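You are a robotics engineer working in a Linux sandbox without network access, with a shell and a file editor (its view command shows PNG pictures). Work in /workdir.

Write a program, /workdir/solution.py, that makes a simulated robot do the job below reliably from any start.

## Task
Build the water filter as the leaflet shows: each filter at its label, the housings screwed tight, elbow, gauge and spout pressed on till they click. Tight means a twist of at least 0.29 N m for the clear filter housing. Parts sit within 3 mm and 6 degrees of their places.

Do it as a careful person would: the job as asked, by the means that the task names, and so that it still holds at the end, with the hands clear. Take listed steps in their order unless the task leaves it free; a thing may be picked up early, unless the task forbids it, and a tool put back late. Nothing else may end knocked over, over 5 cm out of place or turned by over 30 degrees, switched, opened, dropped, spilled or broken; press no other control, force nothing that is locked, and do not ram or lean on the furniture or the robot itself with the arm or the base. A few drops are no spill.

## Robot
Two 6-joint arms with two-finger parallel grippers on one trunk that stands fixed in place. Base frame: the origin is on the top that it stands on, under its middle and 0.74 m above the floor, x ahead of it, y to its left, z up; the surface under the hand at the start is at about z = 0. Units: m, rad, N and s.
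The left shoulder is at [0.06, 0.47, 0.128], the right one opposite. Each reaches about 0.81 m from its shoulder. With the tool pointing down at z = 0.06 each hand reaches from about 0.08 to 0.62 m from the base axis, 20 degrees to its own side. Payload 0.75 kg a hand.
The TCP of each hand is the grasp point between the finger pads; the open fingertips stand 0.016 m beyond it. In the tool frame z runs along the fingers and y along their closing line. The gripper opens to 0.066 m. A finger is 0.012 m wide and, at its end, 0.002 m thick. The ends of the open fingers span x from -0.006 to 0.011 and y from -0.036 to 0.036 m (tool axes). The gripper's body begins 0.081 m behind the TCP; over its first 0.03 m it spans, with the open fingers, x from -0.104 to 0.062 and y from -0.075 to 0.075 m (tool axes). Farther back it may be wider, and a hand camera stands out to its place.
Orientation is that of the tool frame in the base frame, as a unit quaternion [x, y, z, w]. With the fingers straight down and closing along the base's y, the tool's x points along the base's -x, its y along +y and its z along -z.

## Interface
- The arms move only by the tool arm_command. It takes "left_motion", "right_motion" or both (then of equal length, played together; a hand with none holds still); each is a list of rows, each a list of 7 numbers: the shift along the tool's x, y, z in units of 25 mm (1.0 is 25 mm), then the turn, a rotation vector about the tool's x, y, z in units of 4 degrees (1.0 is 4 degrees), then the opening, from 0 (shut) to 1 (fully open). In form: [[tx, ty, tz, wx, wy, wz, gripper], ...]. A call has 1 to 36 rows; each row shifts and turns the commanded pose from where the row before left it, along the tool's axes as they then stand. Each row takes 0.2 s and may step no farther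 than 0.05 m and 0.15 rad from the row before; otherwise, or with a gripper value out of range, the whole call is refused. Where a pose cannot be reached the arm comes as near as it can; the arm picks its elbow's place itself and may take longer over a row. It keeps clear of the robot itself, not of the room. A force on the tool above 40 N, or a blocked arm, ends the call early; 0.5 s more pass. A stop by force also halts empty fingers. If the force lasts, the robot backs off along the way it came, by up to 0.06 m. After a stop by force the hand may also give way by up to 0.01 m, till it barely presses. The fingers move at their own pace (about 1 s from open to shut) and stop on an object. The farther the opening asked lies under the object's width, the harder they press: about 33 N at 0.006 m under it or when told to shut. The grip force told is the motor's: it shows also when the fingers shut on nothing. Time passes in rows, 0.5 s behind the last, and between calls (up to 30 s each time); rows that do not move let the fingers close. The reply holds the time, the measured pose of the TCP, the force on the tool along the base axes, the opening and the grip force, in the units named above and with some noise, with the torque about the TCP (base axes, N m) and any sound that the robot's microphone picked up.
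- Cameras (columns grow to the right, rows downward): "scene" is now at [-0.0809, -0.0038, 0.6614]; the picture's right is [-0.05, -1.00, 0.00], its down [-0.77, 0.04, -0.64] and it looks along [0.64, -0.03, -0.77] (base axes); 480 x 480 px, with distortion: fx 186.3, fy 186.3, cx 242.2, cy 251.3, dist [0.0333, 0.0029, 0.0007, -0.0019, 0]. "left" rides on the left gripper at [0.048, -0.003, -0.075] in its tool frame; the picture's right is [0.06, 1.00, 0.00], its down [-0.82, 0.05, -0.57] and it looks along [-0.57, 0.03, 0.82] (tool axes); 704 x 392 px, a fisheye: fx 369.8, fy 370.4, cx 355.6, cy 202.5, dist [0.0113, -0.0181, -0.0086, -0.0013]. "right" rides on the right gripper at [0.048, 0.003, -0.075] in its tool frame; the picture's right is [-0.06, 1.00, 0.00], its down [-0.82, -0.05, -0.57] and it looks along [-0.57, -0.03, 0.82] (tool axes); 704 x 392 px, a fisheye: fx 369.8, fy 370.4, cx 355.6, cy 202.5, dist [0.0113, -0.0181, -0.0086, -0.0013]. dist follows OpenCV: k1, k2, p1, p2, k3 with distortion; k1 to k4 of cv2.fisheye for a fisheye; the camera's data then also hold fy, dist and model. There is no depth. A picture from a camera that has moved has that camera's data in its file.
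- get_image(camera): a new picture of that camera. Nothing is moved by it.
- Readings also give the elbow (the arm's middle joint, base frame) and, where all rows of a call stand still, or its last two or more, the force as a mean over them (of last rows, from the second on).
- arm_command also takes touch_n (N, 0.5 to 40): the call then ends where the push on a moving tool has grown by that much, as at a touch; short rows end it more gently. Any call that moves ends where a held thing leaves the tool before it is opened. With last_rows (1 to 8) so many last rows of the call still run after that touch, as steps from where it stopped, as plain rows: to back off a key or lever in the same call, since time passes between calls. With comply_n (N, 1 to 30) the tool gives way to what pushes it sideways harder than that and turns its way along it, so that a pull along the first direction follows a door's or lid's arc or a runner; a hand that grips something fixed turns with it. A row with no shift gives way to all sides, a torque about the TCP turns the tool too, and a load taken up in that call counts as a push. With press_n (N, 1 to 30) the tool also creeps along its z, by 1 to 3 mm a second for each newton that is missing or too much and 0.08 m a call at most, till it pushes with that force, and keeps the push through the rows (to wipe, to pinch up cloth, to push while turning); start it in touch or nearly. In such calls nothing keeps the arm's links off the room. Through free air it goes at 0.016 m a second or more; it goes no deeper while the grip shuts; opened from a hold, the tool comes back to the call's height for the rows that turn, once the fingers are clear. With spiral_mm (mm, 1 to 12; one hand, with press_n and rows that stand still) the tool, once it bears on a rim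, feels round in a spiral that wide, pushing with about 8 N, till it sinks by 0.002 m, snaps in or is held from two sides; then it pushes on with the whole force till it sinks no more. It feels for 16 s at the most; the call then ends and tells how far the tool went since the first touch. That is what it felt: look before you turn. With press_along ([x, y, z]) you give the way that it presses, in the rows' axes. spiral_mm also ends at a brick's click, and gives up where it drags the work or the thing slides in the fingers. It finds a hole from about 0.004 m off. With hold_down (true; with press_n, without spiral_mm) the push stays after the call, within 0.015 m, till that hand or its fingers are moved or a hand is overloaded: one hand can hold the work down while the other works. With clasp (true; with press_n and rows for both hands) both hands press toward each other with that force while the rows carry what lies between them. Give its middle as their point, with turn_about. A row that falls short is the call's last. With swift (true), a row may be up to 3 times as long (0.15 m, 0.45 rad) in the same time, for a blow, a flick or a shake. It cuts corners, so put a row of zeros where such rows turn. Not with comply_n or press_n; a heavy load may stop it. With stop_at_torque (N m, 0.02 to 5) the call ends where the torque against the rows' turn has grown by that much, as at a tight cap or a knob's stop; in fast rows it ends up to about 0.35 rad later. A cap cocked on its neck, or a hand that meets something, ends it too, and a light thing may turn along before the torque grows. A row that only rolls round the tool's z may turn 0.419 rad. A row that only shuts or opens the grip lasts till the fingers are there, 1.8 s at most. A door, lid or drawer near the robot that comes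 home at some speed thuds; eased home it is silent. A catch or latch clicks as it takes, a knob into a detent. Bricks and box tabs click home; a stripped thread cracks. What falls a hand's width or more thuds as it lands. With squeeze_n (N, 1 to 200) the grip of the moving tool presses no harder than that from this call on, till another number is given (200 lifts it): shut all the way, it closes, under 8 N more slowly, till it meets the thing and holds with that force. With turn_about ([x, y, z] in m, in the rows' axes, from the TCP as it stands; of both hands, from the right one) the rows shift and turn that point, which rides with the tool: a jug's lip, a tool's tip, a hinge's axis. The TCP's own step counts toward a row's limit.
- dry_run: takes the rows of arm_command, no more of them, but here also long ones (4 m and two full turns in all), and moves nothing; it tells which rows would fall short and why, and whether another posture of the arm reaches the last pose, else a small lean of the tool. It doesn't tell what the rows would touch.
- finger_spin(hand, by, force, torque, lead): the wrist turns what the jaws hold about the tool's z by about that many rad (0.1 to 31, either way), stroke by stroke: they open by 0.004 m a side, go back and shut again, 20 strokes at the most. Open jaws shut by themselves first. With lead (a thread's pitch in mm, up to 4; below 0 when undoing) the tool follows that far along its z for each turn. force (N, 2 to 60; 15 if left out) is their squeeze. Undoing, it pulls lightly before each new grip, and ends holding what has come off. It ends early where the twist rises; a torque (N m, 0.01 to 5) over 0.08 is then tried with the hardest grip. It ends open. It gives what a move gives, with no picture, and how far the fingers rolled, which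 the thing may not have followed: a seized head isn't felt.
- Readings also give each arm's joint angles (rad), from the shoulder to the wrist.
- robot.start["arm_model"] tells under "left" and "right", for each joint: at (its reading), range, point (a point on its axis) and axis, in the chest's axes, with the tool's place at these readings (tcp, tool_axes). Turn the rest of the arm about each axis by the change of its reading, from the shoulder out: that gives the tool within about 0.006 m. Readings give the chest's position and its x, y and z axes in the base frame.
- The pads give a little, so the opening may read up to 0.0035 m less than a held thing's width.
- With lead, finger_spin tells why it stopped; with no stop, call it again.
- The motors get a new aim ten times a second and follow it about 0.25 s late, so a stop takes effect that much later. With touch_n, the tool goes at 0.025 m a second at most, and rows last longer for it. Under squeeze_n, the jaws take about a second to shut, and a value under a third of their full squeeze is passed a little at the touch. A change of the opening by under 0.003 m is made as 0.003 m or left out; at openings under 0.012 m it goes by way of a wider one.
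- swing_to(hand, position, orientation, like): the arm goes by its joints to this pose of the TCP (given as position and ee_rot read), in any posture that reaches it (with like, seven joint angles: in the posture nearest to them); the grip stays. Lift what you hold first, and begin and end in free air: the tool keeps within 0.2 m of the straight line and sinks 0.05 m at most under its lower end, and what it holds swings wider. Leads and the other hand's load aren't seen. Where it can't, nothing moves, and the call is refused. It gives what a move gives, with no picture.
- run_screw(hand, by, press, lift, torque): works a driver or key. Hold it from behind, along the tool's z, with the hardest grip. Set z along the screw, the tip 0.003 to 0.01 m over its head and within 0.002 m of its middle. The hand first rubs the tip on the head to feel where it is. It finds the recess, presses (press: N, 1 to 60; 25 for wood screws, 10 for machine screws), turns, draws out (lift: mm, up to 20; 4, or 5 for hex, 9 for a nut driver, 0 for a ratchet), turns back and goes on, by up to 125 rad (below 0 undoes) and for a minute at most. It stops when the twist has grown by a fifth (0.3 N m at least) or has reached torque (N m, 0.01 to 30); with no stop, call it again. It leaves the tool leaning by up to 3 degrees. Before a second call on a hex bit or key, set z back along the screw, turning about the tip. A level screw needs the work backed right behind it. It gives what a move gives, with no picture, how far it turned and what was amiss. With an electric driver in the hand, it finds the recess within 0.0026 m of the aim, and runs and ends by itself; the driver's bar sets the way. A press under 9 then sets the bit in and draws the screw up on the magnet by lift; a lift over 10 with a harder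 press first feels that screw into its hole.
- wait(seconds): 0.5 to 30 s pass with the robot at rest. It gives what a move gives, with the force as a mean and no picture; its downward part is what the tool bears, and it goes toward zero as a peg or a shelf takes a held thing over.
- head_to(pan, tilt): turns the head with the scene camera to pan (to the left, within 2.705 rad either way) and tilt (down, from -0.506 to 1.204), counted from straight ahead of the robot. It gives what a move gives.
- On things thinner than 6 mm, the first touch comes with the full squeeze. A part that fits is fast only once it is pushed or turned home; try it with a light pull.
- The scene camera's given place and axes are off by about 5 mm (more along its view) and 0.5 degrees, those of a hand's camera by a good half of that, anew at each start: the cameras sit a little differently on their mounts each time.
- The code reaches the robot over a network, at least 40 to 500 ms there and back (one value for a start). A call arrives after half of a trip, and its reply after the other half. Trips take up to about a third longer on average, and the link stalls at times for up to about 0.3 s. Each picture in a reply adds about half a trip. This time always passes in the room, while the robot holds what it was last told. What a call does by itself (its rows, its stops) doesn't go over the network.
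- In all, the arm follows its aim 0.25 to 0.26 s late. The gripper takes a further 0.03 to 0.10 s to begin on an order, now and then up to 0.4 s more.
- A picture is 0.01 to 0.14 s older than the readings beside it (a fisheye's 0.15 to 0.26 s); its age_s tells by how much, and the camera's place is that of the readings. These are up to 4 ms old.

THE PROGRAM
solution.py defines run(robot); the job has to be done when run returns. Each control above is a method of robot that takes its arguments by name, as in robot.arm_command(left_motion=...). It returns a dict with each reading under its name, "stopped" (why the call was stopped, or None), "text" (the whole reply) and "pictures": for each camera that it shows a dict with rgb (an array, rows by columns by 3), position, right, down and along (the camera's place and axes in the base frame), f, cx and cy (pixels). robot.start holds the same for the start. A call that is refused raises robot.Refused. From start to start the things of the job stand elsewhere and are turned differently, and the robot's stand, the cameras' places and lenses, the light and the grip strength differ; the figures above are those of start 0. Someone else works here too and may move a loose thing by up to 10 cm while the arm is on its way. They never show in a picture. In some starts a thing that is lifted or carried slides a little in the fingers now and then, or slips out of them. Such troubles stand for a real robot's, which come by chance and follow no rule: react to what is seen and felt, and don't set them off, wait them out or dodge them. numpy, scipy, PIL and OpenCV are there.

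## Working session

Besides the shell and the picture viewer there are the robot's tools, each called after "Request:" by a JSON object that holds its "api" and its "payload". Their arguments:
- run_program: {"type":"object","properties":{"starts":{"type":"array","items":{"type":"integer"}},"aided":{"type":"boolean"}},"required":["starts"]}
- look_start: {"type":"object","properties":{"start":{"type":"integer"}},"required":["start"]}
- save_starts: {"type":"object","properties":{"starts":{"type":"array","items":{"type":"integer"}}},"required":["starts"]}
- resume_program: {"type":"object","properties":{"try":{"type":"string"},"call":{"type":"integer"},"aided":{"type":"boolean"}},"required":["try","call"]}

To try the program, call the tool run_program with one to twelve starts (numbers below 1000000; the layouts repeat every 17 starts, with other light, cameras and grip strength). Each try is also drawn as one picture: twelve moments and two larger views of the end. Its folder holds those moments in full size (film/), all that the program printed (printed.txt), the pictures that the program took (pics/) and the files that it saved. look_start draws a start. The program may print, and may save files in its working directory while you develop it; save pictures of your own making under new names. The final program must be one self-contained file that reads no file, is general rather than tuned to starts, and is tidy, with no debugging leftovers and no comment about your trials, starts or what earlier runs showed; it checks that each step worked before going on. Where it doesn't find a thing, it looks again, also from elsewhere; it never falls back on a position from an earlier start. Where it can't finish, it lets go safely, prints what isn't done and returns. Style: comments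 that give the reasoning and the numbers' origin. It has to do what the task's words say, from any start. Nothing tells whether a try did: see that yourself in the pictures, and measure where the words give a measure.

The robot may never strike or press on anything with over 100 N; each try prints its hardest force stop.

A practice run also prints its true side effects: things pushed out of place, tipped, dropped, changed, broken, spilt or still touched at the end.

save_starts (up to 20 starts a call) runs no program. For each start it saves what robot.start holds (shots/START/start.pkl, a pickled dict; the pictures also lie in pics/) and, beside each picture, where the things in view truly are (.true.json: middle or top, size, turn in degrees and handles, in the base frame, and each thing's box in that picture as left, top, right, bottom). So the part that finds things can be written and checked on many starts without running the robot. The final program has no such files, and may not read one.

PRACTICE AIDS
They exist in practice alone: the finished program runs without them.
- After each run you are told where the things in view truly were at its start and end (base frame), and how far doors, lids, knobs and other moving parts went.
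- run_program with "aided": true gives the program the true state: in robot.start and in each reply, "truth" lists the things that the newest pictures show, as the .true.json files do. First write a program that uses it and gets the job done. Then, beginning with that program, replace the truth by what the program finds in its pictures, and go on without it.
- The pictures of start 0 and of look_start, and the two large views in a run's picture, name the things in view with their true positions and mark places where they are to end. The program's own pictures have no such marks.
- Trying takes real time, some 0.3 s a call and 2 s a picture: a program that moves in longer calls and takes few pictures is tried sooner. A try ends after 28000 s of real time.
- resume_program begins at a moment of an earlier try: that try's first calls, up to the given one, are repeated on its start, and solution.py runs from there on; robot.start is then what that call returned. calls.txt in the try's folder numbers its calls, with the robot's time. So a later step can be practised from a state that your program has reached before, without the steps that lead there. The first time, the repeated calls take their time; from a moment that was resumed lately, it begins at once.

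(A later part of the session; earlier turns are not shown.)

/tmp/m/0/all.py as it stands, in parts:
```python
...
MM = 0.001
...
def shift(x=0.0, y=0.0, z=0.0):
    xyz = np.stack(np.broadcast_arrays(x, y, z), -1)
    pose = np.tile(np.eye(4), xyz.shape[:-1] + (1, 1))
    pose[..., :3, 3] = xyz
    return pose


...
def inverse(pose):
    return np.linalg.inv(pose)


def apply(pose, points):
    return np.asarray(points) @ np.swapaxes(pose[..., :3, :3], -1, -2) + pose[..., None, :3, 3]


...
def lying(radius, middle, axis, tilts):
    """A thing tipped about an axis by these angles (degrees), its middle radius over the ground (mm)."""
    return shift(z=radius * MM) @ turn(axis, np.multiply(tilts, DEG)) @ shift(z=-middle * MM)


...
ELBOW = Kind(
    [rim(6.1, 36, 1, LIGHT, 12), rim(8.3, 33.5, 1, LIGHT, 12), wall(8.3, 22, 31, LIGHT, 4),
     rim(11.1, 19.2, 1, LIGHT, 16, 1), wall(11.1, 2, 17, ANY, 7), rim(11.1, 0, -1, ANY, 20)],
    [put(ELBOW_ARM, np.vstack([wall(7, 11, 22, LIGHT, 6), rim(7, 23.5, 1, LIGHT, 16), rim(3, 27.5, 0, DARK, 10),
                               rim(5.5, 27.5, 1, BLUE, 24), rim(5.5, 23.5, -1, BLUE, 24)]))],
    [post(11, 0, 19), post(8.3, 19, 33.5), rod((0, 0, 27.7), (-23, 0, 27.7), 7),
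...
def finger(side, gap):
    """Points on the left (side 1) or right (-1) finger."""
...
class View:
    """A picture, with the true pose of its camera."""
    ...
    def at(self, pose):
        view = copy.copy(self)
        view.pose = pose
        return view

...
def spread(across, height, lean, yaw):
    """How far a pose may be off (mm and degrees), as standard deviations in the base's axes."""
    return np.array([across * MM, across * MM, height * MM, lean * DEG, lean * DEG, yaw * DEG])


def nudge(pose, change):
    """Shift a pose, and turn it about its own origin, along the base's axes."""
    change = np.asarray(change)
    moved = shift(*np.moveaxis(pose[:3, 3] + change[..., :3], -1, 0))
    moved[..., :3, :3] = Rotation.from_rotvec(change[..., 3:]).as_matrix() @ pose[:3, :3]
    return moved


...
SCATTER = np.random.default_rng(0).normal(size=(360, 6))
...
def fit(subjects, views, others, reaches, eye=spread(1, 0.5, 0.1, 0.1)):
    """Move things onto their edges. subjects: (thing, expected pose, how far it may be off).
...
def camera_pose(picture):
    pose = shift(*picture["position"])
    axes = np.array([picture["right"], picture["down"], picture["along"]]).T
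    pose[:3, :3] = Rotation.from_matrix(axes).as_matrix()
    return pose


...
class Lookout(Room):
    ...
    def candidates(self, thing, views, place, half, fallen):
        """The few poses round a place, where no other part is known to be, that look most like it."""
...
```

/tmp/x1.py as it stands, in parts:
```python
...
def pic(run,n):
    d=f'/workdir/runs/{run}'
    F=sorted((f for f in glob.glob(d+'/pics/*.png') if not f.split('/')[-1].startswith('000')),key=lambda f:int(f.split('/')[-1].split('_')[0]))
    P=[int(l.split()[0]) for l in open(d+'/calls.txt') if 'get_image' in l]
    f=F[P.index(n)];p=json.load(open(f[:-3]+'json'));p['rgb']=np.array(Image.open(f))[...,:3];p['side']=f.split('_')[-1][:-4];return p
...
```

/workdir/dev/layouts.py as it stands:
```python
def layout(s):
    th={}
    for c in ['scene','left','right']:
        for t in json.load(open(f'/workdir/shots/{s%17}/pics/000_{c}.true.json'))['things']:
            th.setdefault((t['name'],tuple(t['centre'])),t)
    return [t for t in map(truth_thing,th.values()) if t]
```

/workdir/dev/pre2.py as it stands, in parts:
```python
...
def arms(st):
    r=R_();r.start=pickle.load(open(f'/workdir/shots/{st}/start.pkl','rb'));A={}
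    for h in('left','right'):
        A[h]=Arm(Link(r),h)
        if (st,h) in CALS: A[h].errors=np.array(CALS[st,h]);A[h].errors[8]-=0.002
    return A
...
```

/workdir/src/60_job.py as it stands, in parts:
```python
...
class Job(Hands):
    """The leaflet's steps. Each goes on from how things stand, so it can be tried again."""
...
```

View /tmp/a.png

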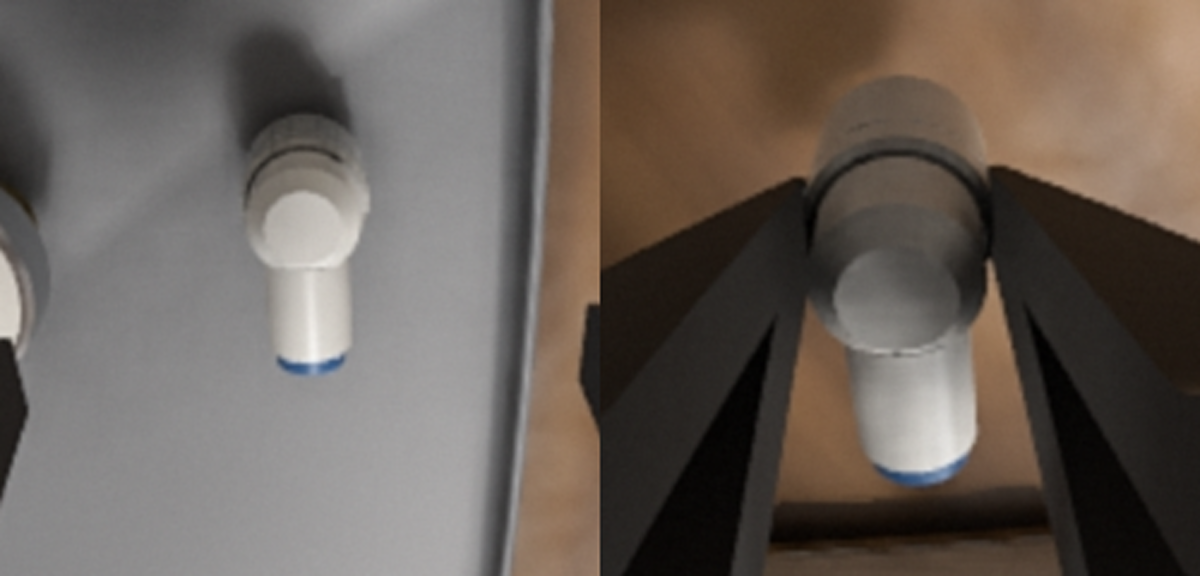

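```bash
cd /workdir && cat dev/t_fall.py; cat dev/m.py; wc dev/mock.py; cat dev/mock.py | cut -c1-260
```

```text
def topple(job,thing,spot):
    thing.home=spot,PLATE
    K=thing.kind;thing.kind=FILTER;spots=job.relay_spots(thing);thing.kind=K
    arm=job.arms[int(thing.place[1]<0)];goal=shift(0.2+0.1*(K is GAUGE),np.sign(thing.place[1])*0.16)
    cand=lattice(np.arange(0.15,0.5,0.02),np.sign(thing.place[1])*np.arange(0.0,0.3,0.02),[0.02]);room=distance(cand,job.solids(thing)[1:]+[box((-140,140),(-110,110),(0,30),t.pose) for t in job.trays],0.2)
    goal=shift(*cand[room.argmax(),:2])
    c=job.grip_costs(arm,thing,thing.pose,LIFT)[:,K.sides]+K.awkward[:,None];g,s=cheapest(c,'x');job.grasp(arm,thing,(g,K.sides[s]));thing.stood=thing.pose;arm.line(shift(z=LIFT)@arm.tool,7*MM)
    P=(shift(z=0.035)@goal@AROUND[:,None]@turn('y',55*DEG)@AROUND).reshape(-1,4,4)@inverse(arm.hold)
    job.arrive(arm,thing,[P[job.tool_costs(arm,P,OPEN,job.solids()).argmin()]]);arm.held=None;arm.jaws(OPEN);arm.line(arm.tool@BACK,10*MM,5);job.astray.add(thing);SEEN('toppled',thing)
def run(robot):
    job=Job(DEVROBOT(robot));fails=0
    try:
        for k,step in enumerate(job.steps()):
            if k>2 and not step[0].startswith(PARTS): continue
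            if k>5:
                try: topple(job,*step[2])
                except Trouble as t: LOG('no topple',t)
            if not job.attempt(*step):
                LOG('FAILED',step[0]);fails+=1
                if k<3: break
                job.astray.clear();job.withdraw()
                if any(a.held for a in job.arms): break
            if k==1: LOG([a.errors*1000 for a in job.arms])
        job.withdraw();LOG('END',fails)
    except Exception: LOG(traceback.format_exc())
    finally: DEVSAVE()
TRIES=2
PARTS=('ring 1','filter 1','housing 1','elbow','gauge','spout')
import sys,os,glob,ast
tail=os.environ.get('TAIL');src=''.join(open(f).read() for f in sorted(glob.glob('/workdir/src/*.py'))+['/workdir/dev/devlib.py']+([tail] if tail else [])+['/workdir/dev/mock.py'])
for st in map(int,sys.argv[1:]):
    os.makedirs(f'/tmp/m/{st}',exist_ok=True);os.chdir(f'/tmp/m/{st}');open('all.py','w').write(src)
    g={};exec(compile(src,f'/tmp/m/{st}/all.py','exec'),g);m=g['Mock'](st,ast.literal_eval(os.environ.get('EV','[]')));t0=g['_time'].time()
    g['run'](m);print(st,m.verdict(),'sim %.0fs cpu %.0fs calls %d pics %d real %.0fs'%(m.t,m.own,len(g['_CALLS']),m.npic,g['_time'].time()-t0),m.worst,flush=True)
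    from PIL import Image;Image.fromarray(m.last).save('last.png')
  188   753 14067 dev/mock.py
"""A crude stand-in for the robot: kinematics, dead bands, supports, a ray caster.  exec'd after the solution."""
import json,sys,os
exec(open('/workdir/dev/layouts.py').read())
WHITE,BLUEC,BLACK,ORANGE,GREY=(215,212,208),(40,90,170),(25,25,28),(200,110,40),(115,118,128)
def upright(pose): return shift(*pose[:3, 3]) @ turn("z", yaw_of(pose))
def looks(t):
    k=t.kind
    if k is BASE:
        o=[(box((-199,199),(-66,42),(8,33.3)),WHITE)]+[(post(r,30,z,x,y),c) for x,y in SOCKETS for r,z,c in((23.2,51.4,BLUEC),(6,68,(20,50,110)))]+[(post(5,30,47.4,x,y),BLUEC) for x,y in NIPPLES]
        for (x,y),c in zip(LABELS,(WHITE,BLACK,ORANGE)): o+=[(box((x-7.3,x+7.3),(y-7.3,y+7.3),(33,34)),BLACK),(box((x-6,x+6),(y-6,y+6),(33,34.05)),c)]
        return o+[(box((-196,196),(-63,39),(7.4,33.95)),WHITE)]
    if k is RING:
        P=[(26.25*np.cos(a),26.25*np.sin(a),2) for a in np.linspace(0,2*np.pi,25)]
        return [(rod(np.array(a)*1.05-np.array(b)*.05,b,2.5),BLACK) for a,b in zip(P,P[1:])]
    if k is FILTER: return [(post(18.5,0,99),{'sediment':WHITE,'carbon':BLACK,'resin':ORANGE}[t.name]),(post(19,96,99.8),WHITE),(post(19,0,4),WHITE),(post(7,95,99.85),BLACK)]
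    if k is HOUSING: return [(post(28.7,0,19),BLUEC),(post(27.2,19,120),None)]
    if k is ELBOW: return [(post(11.1,0,19),WHITE),(post(8.3,18,33.5),WHITE),(post(6.1,18,36),WHITE),(rod((0,0,27.7),(-23.5,0,27.7),7),WHITE),(rod((0,0,27.7),(-27.5,0,27.7),5.5),BLUEC)]
    if k is GAUGE: return [(post(11,0,24),(150,130,60)),(post(20,23,35.4),(50,50,55)),(post(18.2,24,35.5),WHITE),(post(2,24,36.1),BLACK),(box((0,15),(-.5,.5),(35,36),DIAL[0]),(200,30,30))]+[(box((14,17),(-.4,.4),(35,35.6),d),BLACK) for d in DIAL]
    if k is SPOUT: return [(post(11,0,19),(150,150,155)),(post(11,19,39),(170,170,175)),(post(8,38,42),(190,190,195)),(post(4,40,151),(170,170,175))]+[(rod(a,b,4),(170,170,175)) for a,b in zip(NECK[::2],NECK[2::2])]
    if k is LEAFLET: return [(box((0,2),(-210,210),(2,293),shift(-0.097)@turn('y',25.5*DEG)),WHITE)]
    hx,hy=140,110 if k is LEFT_TRAY else 100
    return [(s,GREY) for s in k.solids]+[(box((-hx,hx),(-hy,hy),(0,4)),GREY)]
class Mock:
    class Refused(Exception): pass
    def __init__(s,st,events=()):
        s.start=pickle.load(open(f'/workdir/shots/{st%17}/start.pkl','rb'));s.rng=np.random.default_rng(st);s.T=layout(st);s.t=0;s.events=list(events)
        s.base=[t for t in s.T if t.kind is BASE][0];s.A={};s.rays={};s.heard=[];s.worst=(1,'');s.npic=0;s.cpu=_time.process_time();s.own=0
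        for t in s.T: t.screw=0;t.snapped=False;t.pushed=False;t.torque=0
        for h in('left','right'):
            l=Link(s);a=s.A[h]=Arm(l,h);a.errors=s.rng.normal(size=18)*LIKELY_ERRORS*0.8;a.j=a.q;a.cmd=a.chain(a.j+a.sag(a.j))[-1];a.g=OPEN;a.F=0;a.M=0;a.squeeze=33;a.f=0
        s.start['truth']=s.truth()
    def truth(s): return [{'name':t.name,'pose':t.pose.copy()} for t in s.T]
    def support(s,t,p):
        r=apply(inverse(s.base.pose),[p])[0]/MM
        if abs(r[0])<200 and -67<r[1]<43:
            ds=min(norm(r[:2]-np.array(SOCKETS)));dn=min(norm(r[:2]-np.array(NIPPLES)))
            if t.kind is RING: z=(34 if t.pushed else 44) if ds<2.5 else 52
            elif t.kind is FILTER: z=52 if ds<2.5 or r[2]<66 else 68
            elif t.kind is HOUSING: z=47-9*min(t.screw/20,1) if ds<2 or r[2]<50.5 else 52
            else: z=(34 if t.snapped else 35) if dn<0.8 or r[2]<46 else 48
            return z*MM
        for tr in s.T:
            if tr.kind in(LEFT_TRAY,RIGHT_TRAY) and (abs(apply(inverse(tr.pose),[p])[0,:2])<[0.14,0.105]).all(): return 0.012 if t.kind is RING else 0.004
        return 0
    def drop(s,t):
        t.pose=upright(t.pose);t.pose[2,3]=s.support(t,t.place)
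        r=apply(inverse(s.base.pose),[t.place])[0]/MM;P=np.array(SOCKETS+NIPPLES);d=norm(r[:2]-P)
        if d.min()<5 and r[2]<{RING:50,FILTER:60,HOUSING:50}.get(t.kind,40): t.pose[:2,3]=t.fixed=apply(s.base.pose,[[*P[d.argmin()]*MM,0]])[0,:2]
    def row(s,a,row,opt):
        row=np.array(row);v=row[:6]*ROW_UNITS;a.cmd=a.cmd@from_vector(v);T0=a.tool_at(a.j)
        c=a.unchain(a.cmd@shift(*s.rng.normal(size=3)*0.0002));c=np.clip(c,a.ends[:,0]-0.02,a.ends[:,1]+0.02);sag=a.sag(c);c=c-sag
        d=np.array([2.4e-3,-sag[1]*31/36,6.5e-3,3e-3,3.2e-3,3e-3]);a.j=np.clip(a.j,c-d,c+d);a.c=c;T=a.tool_at(a.j);a.F=0;a.M=0;stop=None
        def block(depth):
            a.F=2000*depth;d=a.bearing_down(a.j,T[:3,3],1)-a.bearing_down(a.j,T[:3,3],0)
            a.j=a.j-d*depth/(T-a.tool_at(a.j+d))[2,3]
        t=a.held
        if t:
            if t.kind is HOUSING and t.place[2]<0.05 and t.place[2]>0.03:
                t.screw-=wrap(yaw_of(T@a.hold)-yaw_of(T0@a.hold));t.screw=min(t.screw,20+a.squeeze*0.02/5)
                a.M=0.05+max(0,t.screw-20)*5;t.torque=max(t.torque,a.M)
                if a.M>0.05+opt.get('stop_at_torque',9): stop='torque'
            p=(T@a.hold)[:3,3];depth=s.support(t,p)-p[2]
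            if depth>0:
                block(depth)
                if t.kind in(ELBOW,GAUGE,SPOUT) and p[2]+depth<0.036 and p[2]+depth>0.033 and a.F>15 and not t.snapped: t.snapped=True;s.heard.append('heard: snap')
            t.pose=a.tool_at(a.j)@a.hold
            if t.snapped and t.place[2]>0.044: t.snapped=False;s.heard.append('heard: pop')
            if getattr(t,'fixed',None) is not None and t.place[2]<0.0475:
                s.strain=max(s.strain,norm(apply(t.pose,[[0,0,t.kind.grips[a.f][2,3]]])[0,:2]-t.fixed));t.pose=upright(t.pose);t.pose[:2,3]=t.fixed
            for e in s.events:
                if e[0] in('slip','slide') and e[1] in t.name and t.place[2]>0.06 and (e[0]=='slide' or norm((t.place-s.base.place)[:2])<e[2]):
                    s.events.remove(e);LOG('MOCK',e)
                    if e[0]=='slip': s.drop(t);a.held=None;stop='the held thing left the tool'
                    else: a.hold=inverse(T)@shift(z=-e[2])@T@a.hold
                    break
        else:
            tip=apply(T,lattice([-0.003,0.008],[0],[TIP]));tip=tip[tip[:,2].argmin()]
            for t in s.T:
                if norm(tip[:2]-t.place[:2])<0.012:
                    if t.kind is RING and 0.046<a.g<0.055 and t.place[2]>0.03:
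                        if tip[2]<0.039: t.pushed=True;s.drop(t)
                        if tip[2]<0.038: block(0.038-tip[2])
                    if t.kind in(ELBOW,GAUGE) and a.g<0.003 and tip[2]<t.place[2]+0.036:
                        block(t.place[2]+0.036-tip[2])
                        if a.F>15 and not t.snapped: t.snapped=True;s.drop(t);s.heard.append('heard: snap')
                for e in s.events:
                    if e[0]=='move' and e[1] in t.name and norm(tip-t.place)<e[3]:
                        s.events.remove(e);LOG('MOCK',e);D=shift(*e[2])
                        for u in s.T:
                            if u is t or t is s.base and 0.03<u.place[2] and not any(b.held is u for b in s.A.values()): u.pose=D@u.pose
                        break
        g=row[6]*OPEN;only=not v.any()
        if only and abs(g-a.g)>0.002 and not(a.held and g<a.g): s.t+=0.7
        if not only: g=np.clip(g,a.g-0.013,a.g+0.013)
        if a.held and g>a.g+0.001: s.drop(a.held);a.held=None
        if not a.held and g<a.g:
            for t in sorted(s.T,key=lambda t:t.kind is not HOUSING):
                if not hasattr(t.kind,'grips') or a.held: continue
                p=apply(inverse(t.pose)@T,[PAD])[0];y=(inverse(t.pose)@T)[:3,1]
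                if not(-0.001<p[2] and apply(inverse(t.pose)@T,[[0.008,0,TIP]])[0,2]<t.kind.height-0.002): continue
                w=t.kind.widths[0];mid=np.zeros(2)
                if t.kind is RING: mid=unit(p[:2])*0.02625
                if t.kind is ELBOW and abs(y[0])>0.7: w=0.0355;mid=np.array([-0.00925,0])
                if t.kind is ELBOW and abs(y[0])<0.7 and p[0]<-0.009: w=0.014;mid=np.array([-0.015,0]);y=unit(y*[1,1,0])
                off=np.r_[p[:2]-mid,0];side=off@y;zz=(inverse(t.pose)@T)[:3,2]*[1,1,0];near=min(norm(off-side*y-zz*k*MM) for k in range(-2,14))
                if g<w<a.g and abs(side)<(a.g-w)/2 and near<0.006:
                    LOG('MOCK gripped',t.name,'off',off/MM,'z %.1f'%(p[2]/MM))
                    if t.place[2]<0.03: t.pose=t.pose@shift(*side*y)
                    a.held=t;a.hold=inverse(T)@t.pose;a.g=w
        if not a.held: a.g=g
        o=s.A['left' if a.side=='right' else 'right'];o.link.state[o.side+'_finger_gap']=o.g
        if v.any(): s.trace.append((a.j.copy(),a.g))
        if stop: a.cmd=a.chain(a.j+a.sag(a.j))[-1]
        return stop
    def enter(s): d=_time.process_time()-s.cpu;s.t+=d+0.25;s.own+=d
    def arm_command(s,left_motion=None,right_motion=None,**opt):
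        s.enter();a=s.A['left' if left_motion else 'right'];rows=left_motion or right_motion;s.heard=[];s.trace=[];stop=None;s.strain=0
        a.squeeze=min(33,opt.get('squeeze_n',a.squeeze))
        for r in rows:
            v=np.array(r[:6])*ROW_UNITS
            if not np.isfinite(r).all() or norm(v[:3])>0.05 or norm(v[3:])>(0.15 if v[:5].any() else 0.419) or not 0<=r[6]<=1 or len(rows)>36: raise s.Refused('row %s'%v)
        if 'spiral_mm' in opt:
            P=apply(s.base.pose,np.c_[SOCKETS+NIPPLES,[0]*6]*MM);d=(P-a.held.place)[:,:2];d=d[norm(d).argmin()];LOG('MOCK spiral',d/MM,opt)
            if norm(d)<0.004:
                dz=s.support(a.held,a.held.place+[*d,0])-a.held.place[2];a.j=a.joints_near(shift(*d,dz)@a.tool_at(a.j));c=a.bearing_down(a.j,a.held.place,3);a.cmd=a.chain(c+a.sag(c))[-1]
        for r in rows:
            s.t+=0.2;stop=s.row(a,r,opt)
            if stop: break
        s.t+=0.5
        if s.strain>0.003: LOG('MOCK strain %.1f'%(s.strain/MM))
        if os.environ.get('DBG'): LOG('        cmd',(a.c-a.j)[1:3]*1000)
        if s.trace:
            o=s.A['left' if a.side=='right' else 'right'];Q=np.array([q for q,_ in s.trace]);g=s.trace[-1][1]
            for n,sol in[(t.name,t.solids()) for t in s.T if t is not a.held and t.kind is not RING]+[('furniture',FURNITURE),('other arm',o.solids(o.j))]:
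                c=a.clearance(Q,sol,g,load=False).min()
                if c<0.0015: LOG('MOCK CLOSE',a.side,n,'%.1f'%(c/MM))
                s.worst=min(s.worst,(round(c,4),n))
        r={'stopped':stop,'text':'\n'.join(s.heard),'time':s.t,'pictures':{},'truth':s.truth()}
        for h,a in s.A.items():
            T=a.chain(a.j)[-1];j=np.zeros(7);j[a.real]=a.j*a.sign
            r.update({h+'_position':T[:3,3].round(4),h+'_joint angles':j.round(3),h+'_finger_gap':a.g,h+'_gripper_force':33*bool(a.held),h+'_wrist_force':[0,0,round(a.F+1,1)],h+'_moment':[0,0,a.M]})
        s.cpu=_time.process_time();return r
    def get_image(s,camera):
        s.enter();p=dict(s.start['pictures'][camera]);H,W=p['rgb'].shape[:2];s.npic+=1
        if camera=='scene': C=camera_pose(p)@from_vector([.004,-.004,.005,.006,-.005,.004])
        else:
            a=s.A[camera];N=a.chain(a.j)[-1]@a.mount;C=a.tool_at(a.j)@a.eye()
            p.update(position=N[:3,3].round(4),right=N[:3,0].round(4),down=N[:3,1].round(4),along=N[:3,2].round(4))
        if camera not in s.rays:
            K=np.array([[p['f'],0,p['cx']],[0,p['fy'],p['cy']],[0,0,1]]);uv=np.stack(np.meshgrid(np.arange(W),np.arange(H)),-1).reshape(-1,1,2).astype(float)
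            xy=(cv2.fisheye if p['model']=='fisheye' else cv2).undistortPoints(uv,K,np.array(p['dist'],float)).reshape(H,W,2)
            s.rays[camera]=np.float32(unit(np.dstack([np.clip(xy,-9,9),np.ones((H,W))])))+np.float32(1e-7),View(p,C)
        rays,V=s.rays[camera];V.pose=C;D=rays@np.float32(C[:3,:3].T)
        depth=np.where(D[...,2]<-0.05,-C[2,3]/D[...,2],9).astype(np.float32);x=C[0,3]+depth*D[...,0]
        im=(np.float32([150,100,62])*(1+0.1*np.sin(x*300)+0.06*np.sin(x*1100))[...,None]).astype(np.float32);im[(x>0.75)|(depth>5)]=(120,108,100)
        items=[(t.pose@P,z,c) for t in s.T for (P,z),c in looks(t)]
        for h,a in s.A.items():
            a.link.state[h+'_finger_gap']=a.g
            if h!=camera: items+=[(P,z*0.85,(30,30,30)) for P,z in a.solids(a.j)]
        G=lattice(*[[-1,0,1]]*3)
        for P,z,c in sorted(items,key=lambda i:i[2] is None):
            pts=apply(P,G*z[:3])
            if ((pts-C[:3,3])@C[:3,2]).max()<0: continue
            uv=V.project(pts);m=2+0.1*np.ptp(uv,axis=0).max();(u0,v0),(u1,v1)=np.clip(uv.min(0)-m,0,[W,H]).astype(int),np.clip(uv.max(0)+m,0,[W,H]).astype(int)
            if u1<=u0 or v1<=v0: continue
            d=np.moveaxis(D[v0:v1,u0:u1]@np.float32(P[:3,:3]),-1,0)+np.float32(1e-9);o=np.float32((C[:3,3]-P[:3,3])@P[:3,:3]);z=np.float32(z)
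            def slab(k): m=-o[k]/d[k];w=z[k]/abs(d[k]);return m-w,m+w
            n2,f2=slab(2)
            if z[3]:
                A=d[0]**2+d[1]**2;B=(o[0]*d[0]+o[1]*d[1])/A;E=B*B-(o[0]**2+o[1]**2-z[3]**2)/A;w=np.sqrt(np.maximum(E,0));n,f=-B-w,-B+w
            else:
                (n0,f0),(n1,f1)=slab(0),slab(1);n,f=np.maximum(n0,n1),np.minimum(f0,f1)
            near=np.maximum(n,n2);hit=(near<np.minimum(f,f2))&(near>0)&(near<depth[v0:v1,u0:u1]);sub=im[v0:v1,u0:u1]
            if c is None: sub[hit]=sub[hit]*0.8+np.float32([150,180,200])*0.2
            else: sub[hit]=np.float32(c)*np.where(n2>n,1,0.8)[hit][:,None];depth[v0:v1,u0:u1][hit]=near[hit]
        p['rgb']=np.uint8(np.clip(cv2.GaussianBlur(im,(0,0),0.8)+s.rng.standard_normal((H,W,1),np.float32)*2,0,255));s.last=p['rgb']
        s.cpu=_time.process_time();return {'stopped':None,'text':'','pictures':{camera:p},'truth':s.truth()}
    def verdict(s):
        bad=[]
        for t in s.T:
            r=inverse(s.base.pose)@t.pose;k={'sediment':0,'carbon':1,'resin':2,'elbow':0,'gauge':1,'spout':2}.get(t.name)
            if not hasattr(t.kind,'grips'): continue
            P=np.array(SOCKETS if t.kind.round else NIPPLES);P=P if k is None else P[k:k+1]
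            ok=norm(r[:2,3]/MM-P).min()<3 and abs(r[2,3]/MM-{FILTER:52,HOUSING:38}.get(t.kind,34))<1.5
            if not t.kind.round: ok&=t.snapped and abs(yaw_of(r))<4*DEG
            if t.kind is HOUSING: ok&=t.torque>0.3
            if not ok: bad.append(t.name)
        return 'BAD %s'%bad if bad else 'OK'
```

```bash
cd /workdir && cat > /tmp/x4.py <<'E'
import sys,pickle;sys.path.insert(0,'/tmp')
from x1 import *
C=pickle.load(open('/workdir/runs/031_start62/calls.pkl','rb'))
class R: start=dict(C[0][2])
j=Job(R);a=j.arms[1];t=j.fittings[0]
def view(n):
    p=pic('032_start101',n);c=camera_pose(p);tool=c@inverse(j.arms[p['side']=='right'].mount)
    return View(p,c,[apply(tool,finger(s,.066)) for s in(1,-1)])
ELBOW.fallen=lying(11,18,'x',(-90,90))
for ns in((560,562,564),(566,568,570)):
    V=[view(n) for n in ns]
    t.misses=[];t.pose=None
    res=[]
    for dz in (0,6,12):
      for P in j.candidates(t,[v.at(shift(z=-dz*MM)@v.pose) for v in V],np.array([.16,-.07,0]),0.05,True)[:2]:
        for ch in SCATTER[:6]:
          t.pose=nudge(shift(z=dz*MM)@P,ch*spread(1,1,4,4));r=fit([(t,t.pose,spread(6,8,12,12))],V,[t],(7,4,3,2),spread(3,2,.3,.3));res.append((r.share,t.pose))
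    res.sort(key=lambda r:-r[0])
    for s,P in res[:4]: print('%.2f'%s,P[:3,3]/MM,'up in part',P[2,:3]*57.3)
E
python3 /tmp/x4.py
```

```text
0.75 [151.8 -85.7  17.3] up in part [  9.7 -56.1  -6.7]
0.73 [152.6 -85.8  13.5] up in part [ 18.3 -54.2  -3.5]
0.73 [152.1 -85.8  15.6] up in part [ 18.9 -54.   -3.5]
0.72 [151.8 -85.6  17. ] up in part [ 13.7 -55.4  -5.5]
0.79 [152.5 -85.3  14.8] up in part [ 14.  -55.5  -0.9]
0.78 [152.3 -85.2  15.5] up in part [ 13.9 -55.6  -1.5]
0.78 [152.1 -85.3  16.4] up in part [ 14.  -55.5  -1.6]
0.76 [152.3 -85.4  16.1] up in part [ 14.9 -55.3  -1.9]
```

```bash
cd /workdir && grep -H "toppled\|no topple" runs/0*/out.txt | cut -c1-170; for r in 024_start35 024_start37; do grep -A6 "toppled \(gauge\|elbow\)" runs/$r/out.txt | grep "search" | cut -c1-150; done
```

```text
runs/024_start35/out.txt:[133 221s] toppled filter  at [ 171.5 -100.    36.7] lean 54.3 ERR [-53.1 -23.7  67.7] tilt 90 sediment
runs/024_start35/out.txt:[198 366s] toppled housing  at [172.3  -0.2  35.8] lean 54.0 ERR [-52.7  52.1  68.8] tilt 91
runs/024_start35/out.txt:[325 573s] toppled elbow  at [169.2 -99.8  36.3] lean 54.5 yaw -89.8 ERR [ -1.7 -26.   45.3] 103.9 tilt 90
runs/024_start35/out.txt:[362 647s] toppled gauge  at [ 150.2 -179.2   35.9] lean 54.1 yaw -5.9 ERR [43.2 27.6 37.9] 152.8 tilt 69
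runs/024_start35/out.txt:[401 735s] toppled spout  at [ 149.3 -280.1   35.6] lean 55.2 yaw -159.5 ERR [57.3 98.9 -8.2] -13.8 tilt 92
runs/024_start37/out.txt:[91 163s] toppled filter  at [153.1 -78.3  34.6] lean 54.1 ERR [ 11.8 182.   65.6] tilt 90 sediment
runs/024_start37/out.txt:[127 211s] toppled housing  at [152.8  78.7  36.6] lean 54.0 ERR [ -64.8 -266.8   32.6]
runs/024_start37/out.txt:[280 484s] toppled elbow  at [146.2 -77.7  36.5] lean 54.4 yaw 31.0 ERR [ 6.5 36.  45.5] 34.1 tilt 90
runs/024_start37/out.txt:[293 510s] toppled gauge  at [ 149.5 -179.1   36.6] lean 54.8 yaw -40.2 ERR [78.  19.1 36.6] 74.9 tilt 180
runs/024_start37/out.txt:[332 591s] toppled spout  at [187.3   0.8  40.3] lean 55.0 yaw 90.2 ERR [ -52.9 -168.6   -3.6] 148.3 tilt 92
[331 583s] search elbow 0.27 at [172.8 -71.8 -11.8] lean 4.7 yaw 174.9 ERR [ 1.9  2.  -2.8] 8.7 tilt 90
[368 658s] search gauge 0.15 at [262.7 173.5  31.9] lean 20.5 yaw -130.7 ERR [155.7 380.3  33.9] 28.0 tilt 69
[299 524s] search gauge 0.11 at [292.3 133.5  32.3] lean 17.3 yaw -135.6 ERR [220.8 331.7  32.3] -20.5 tilt 180
```

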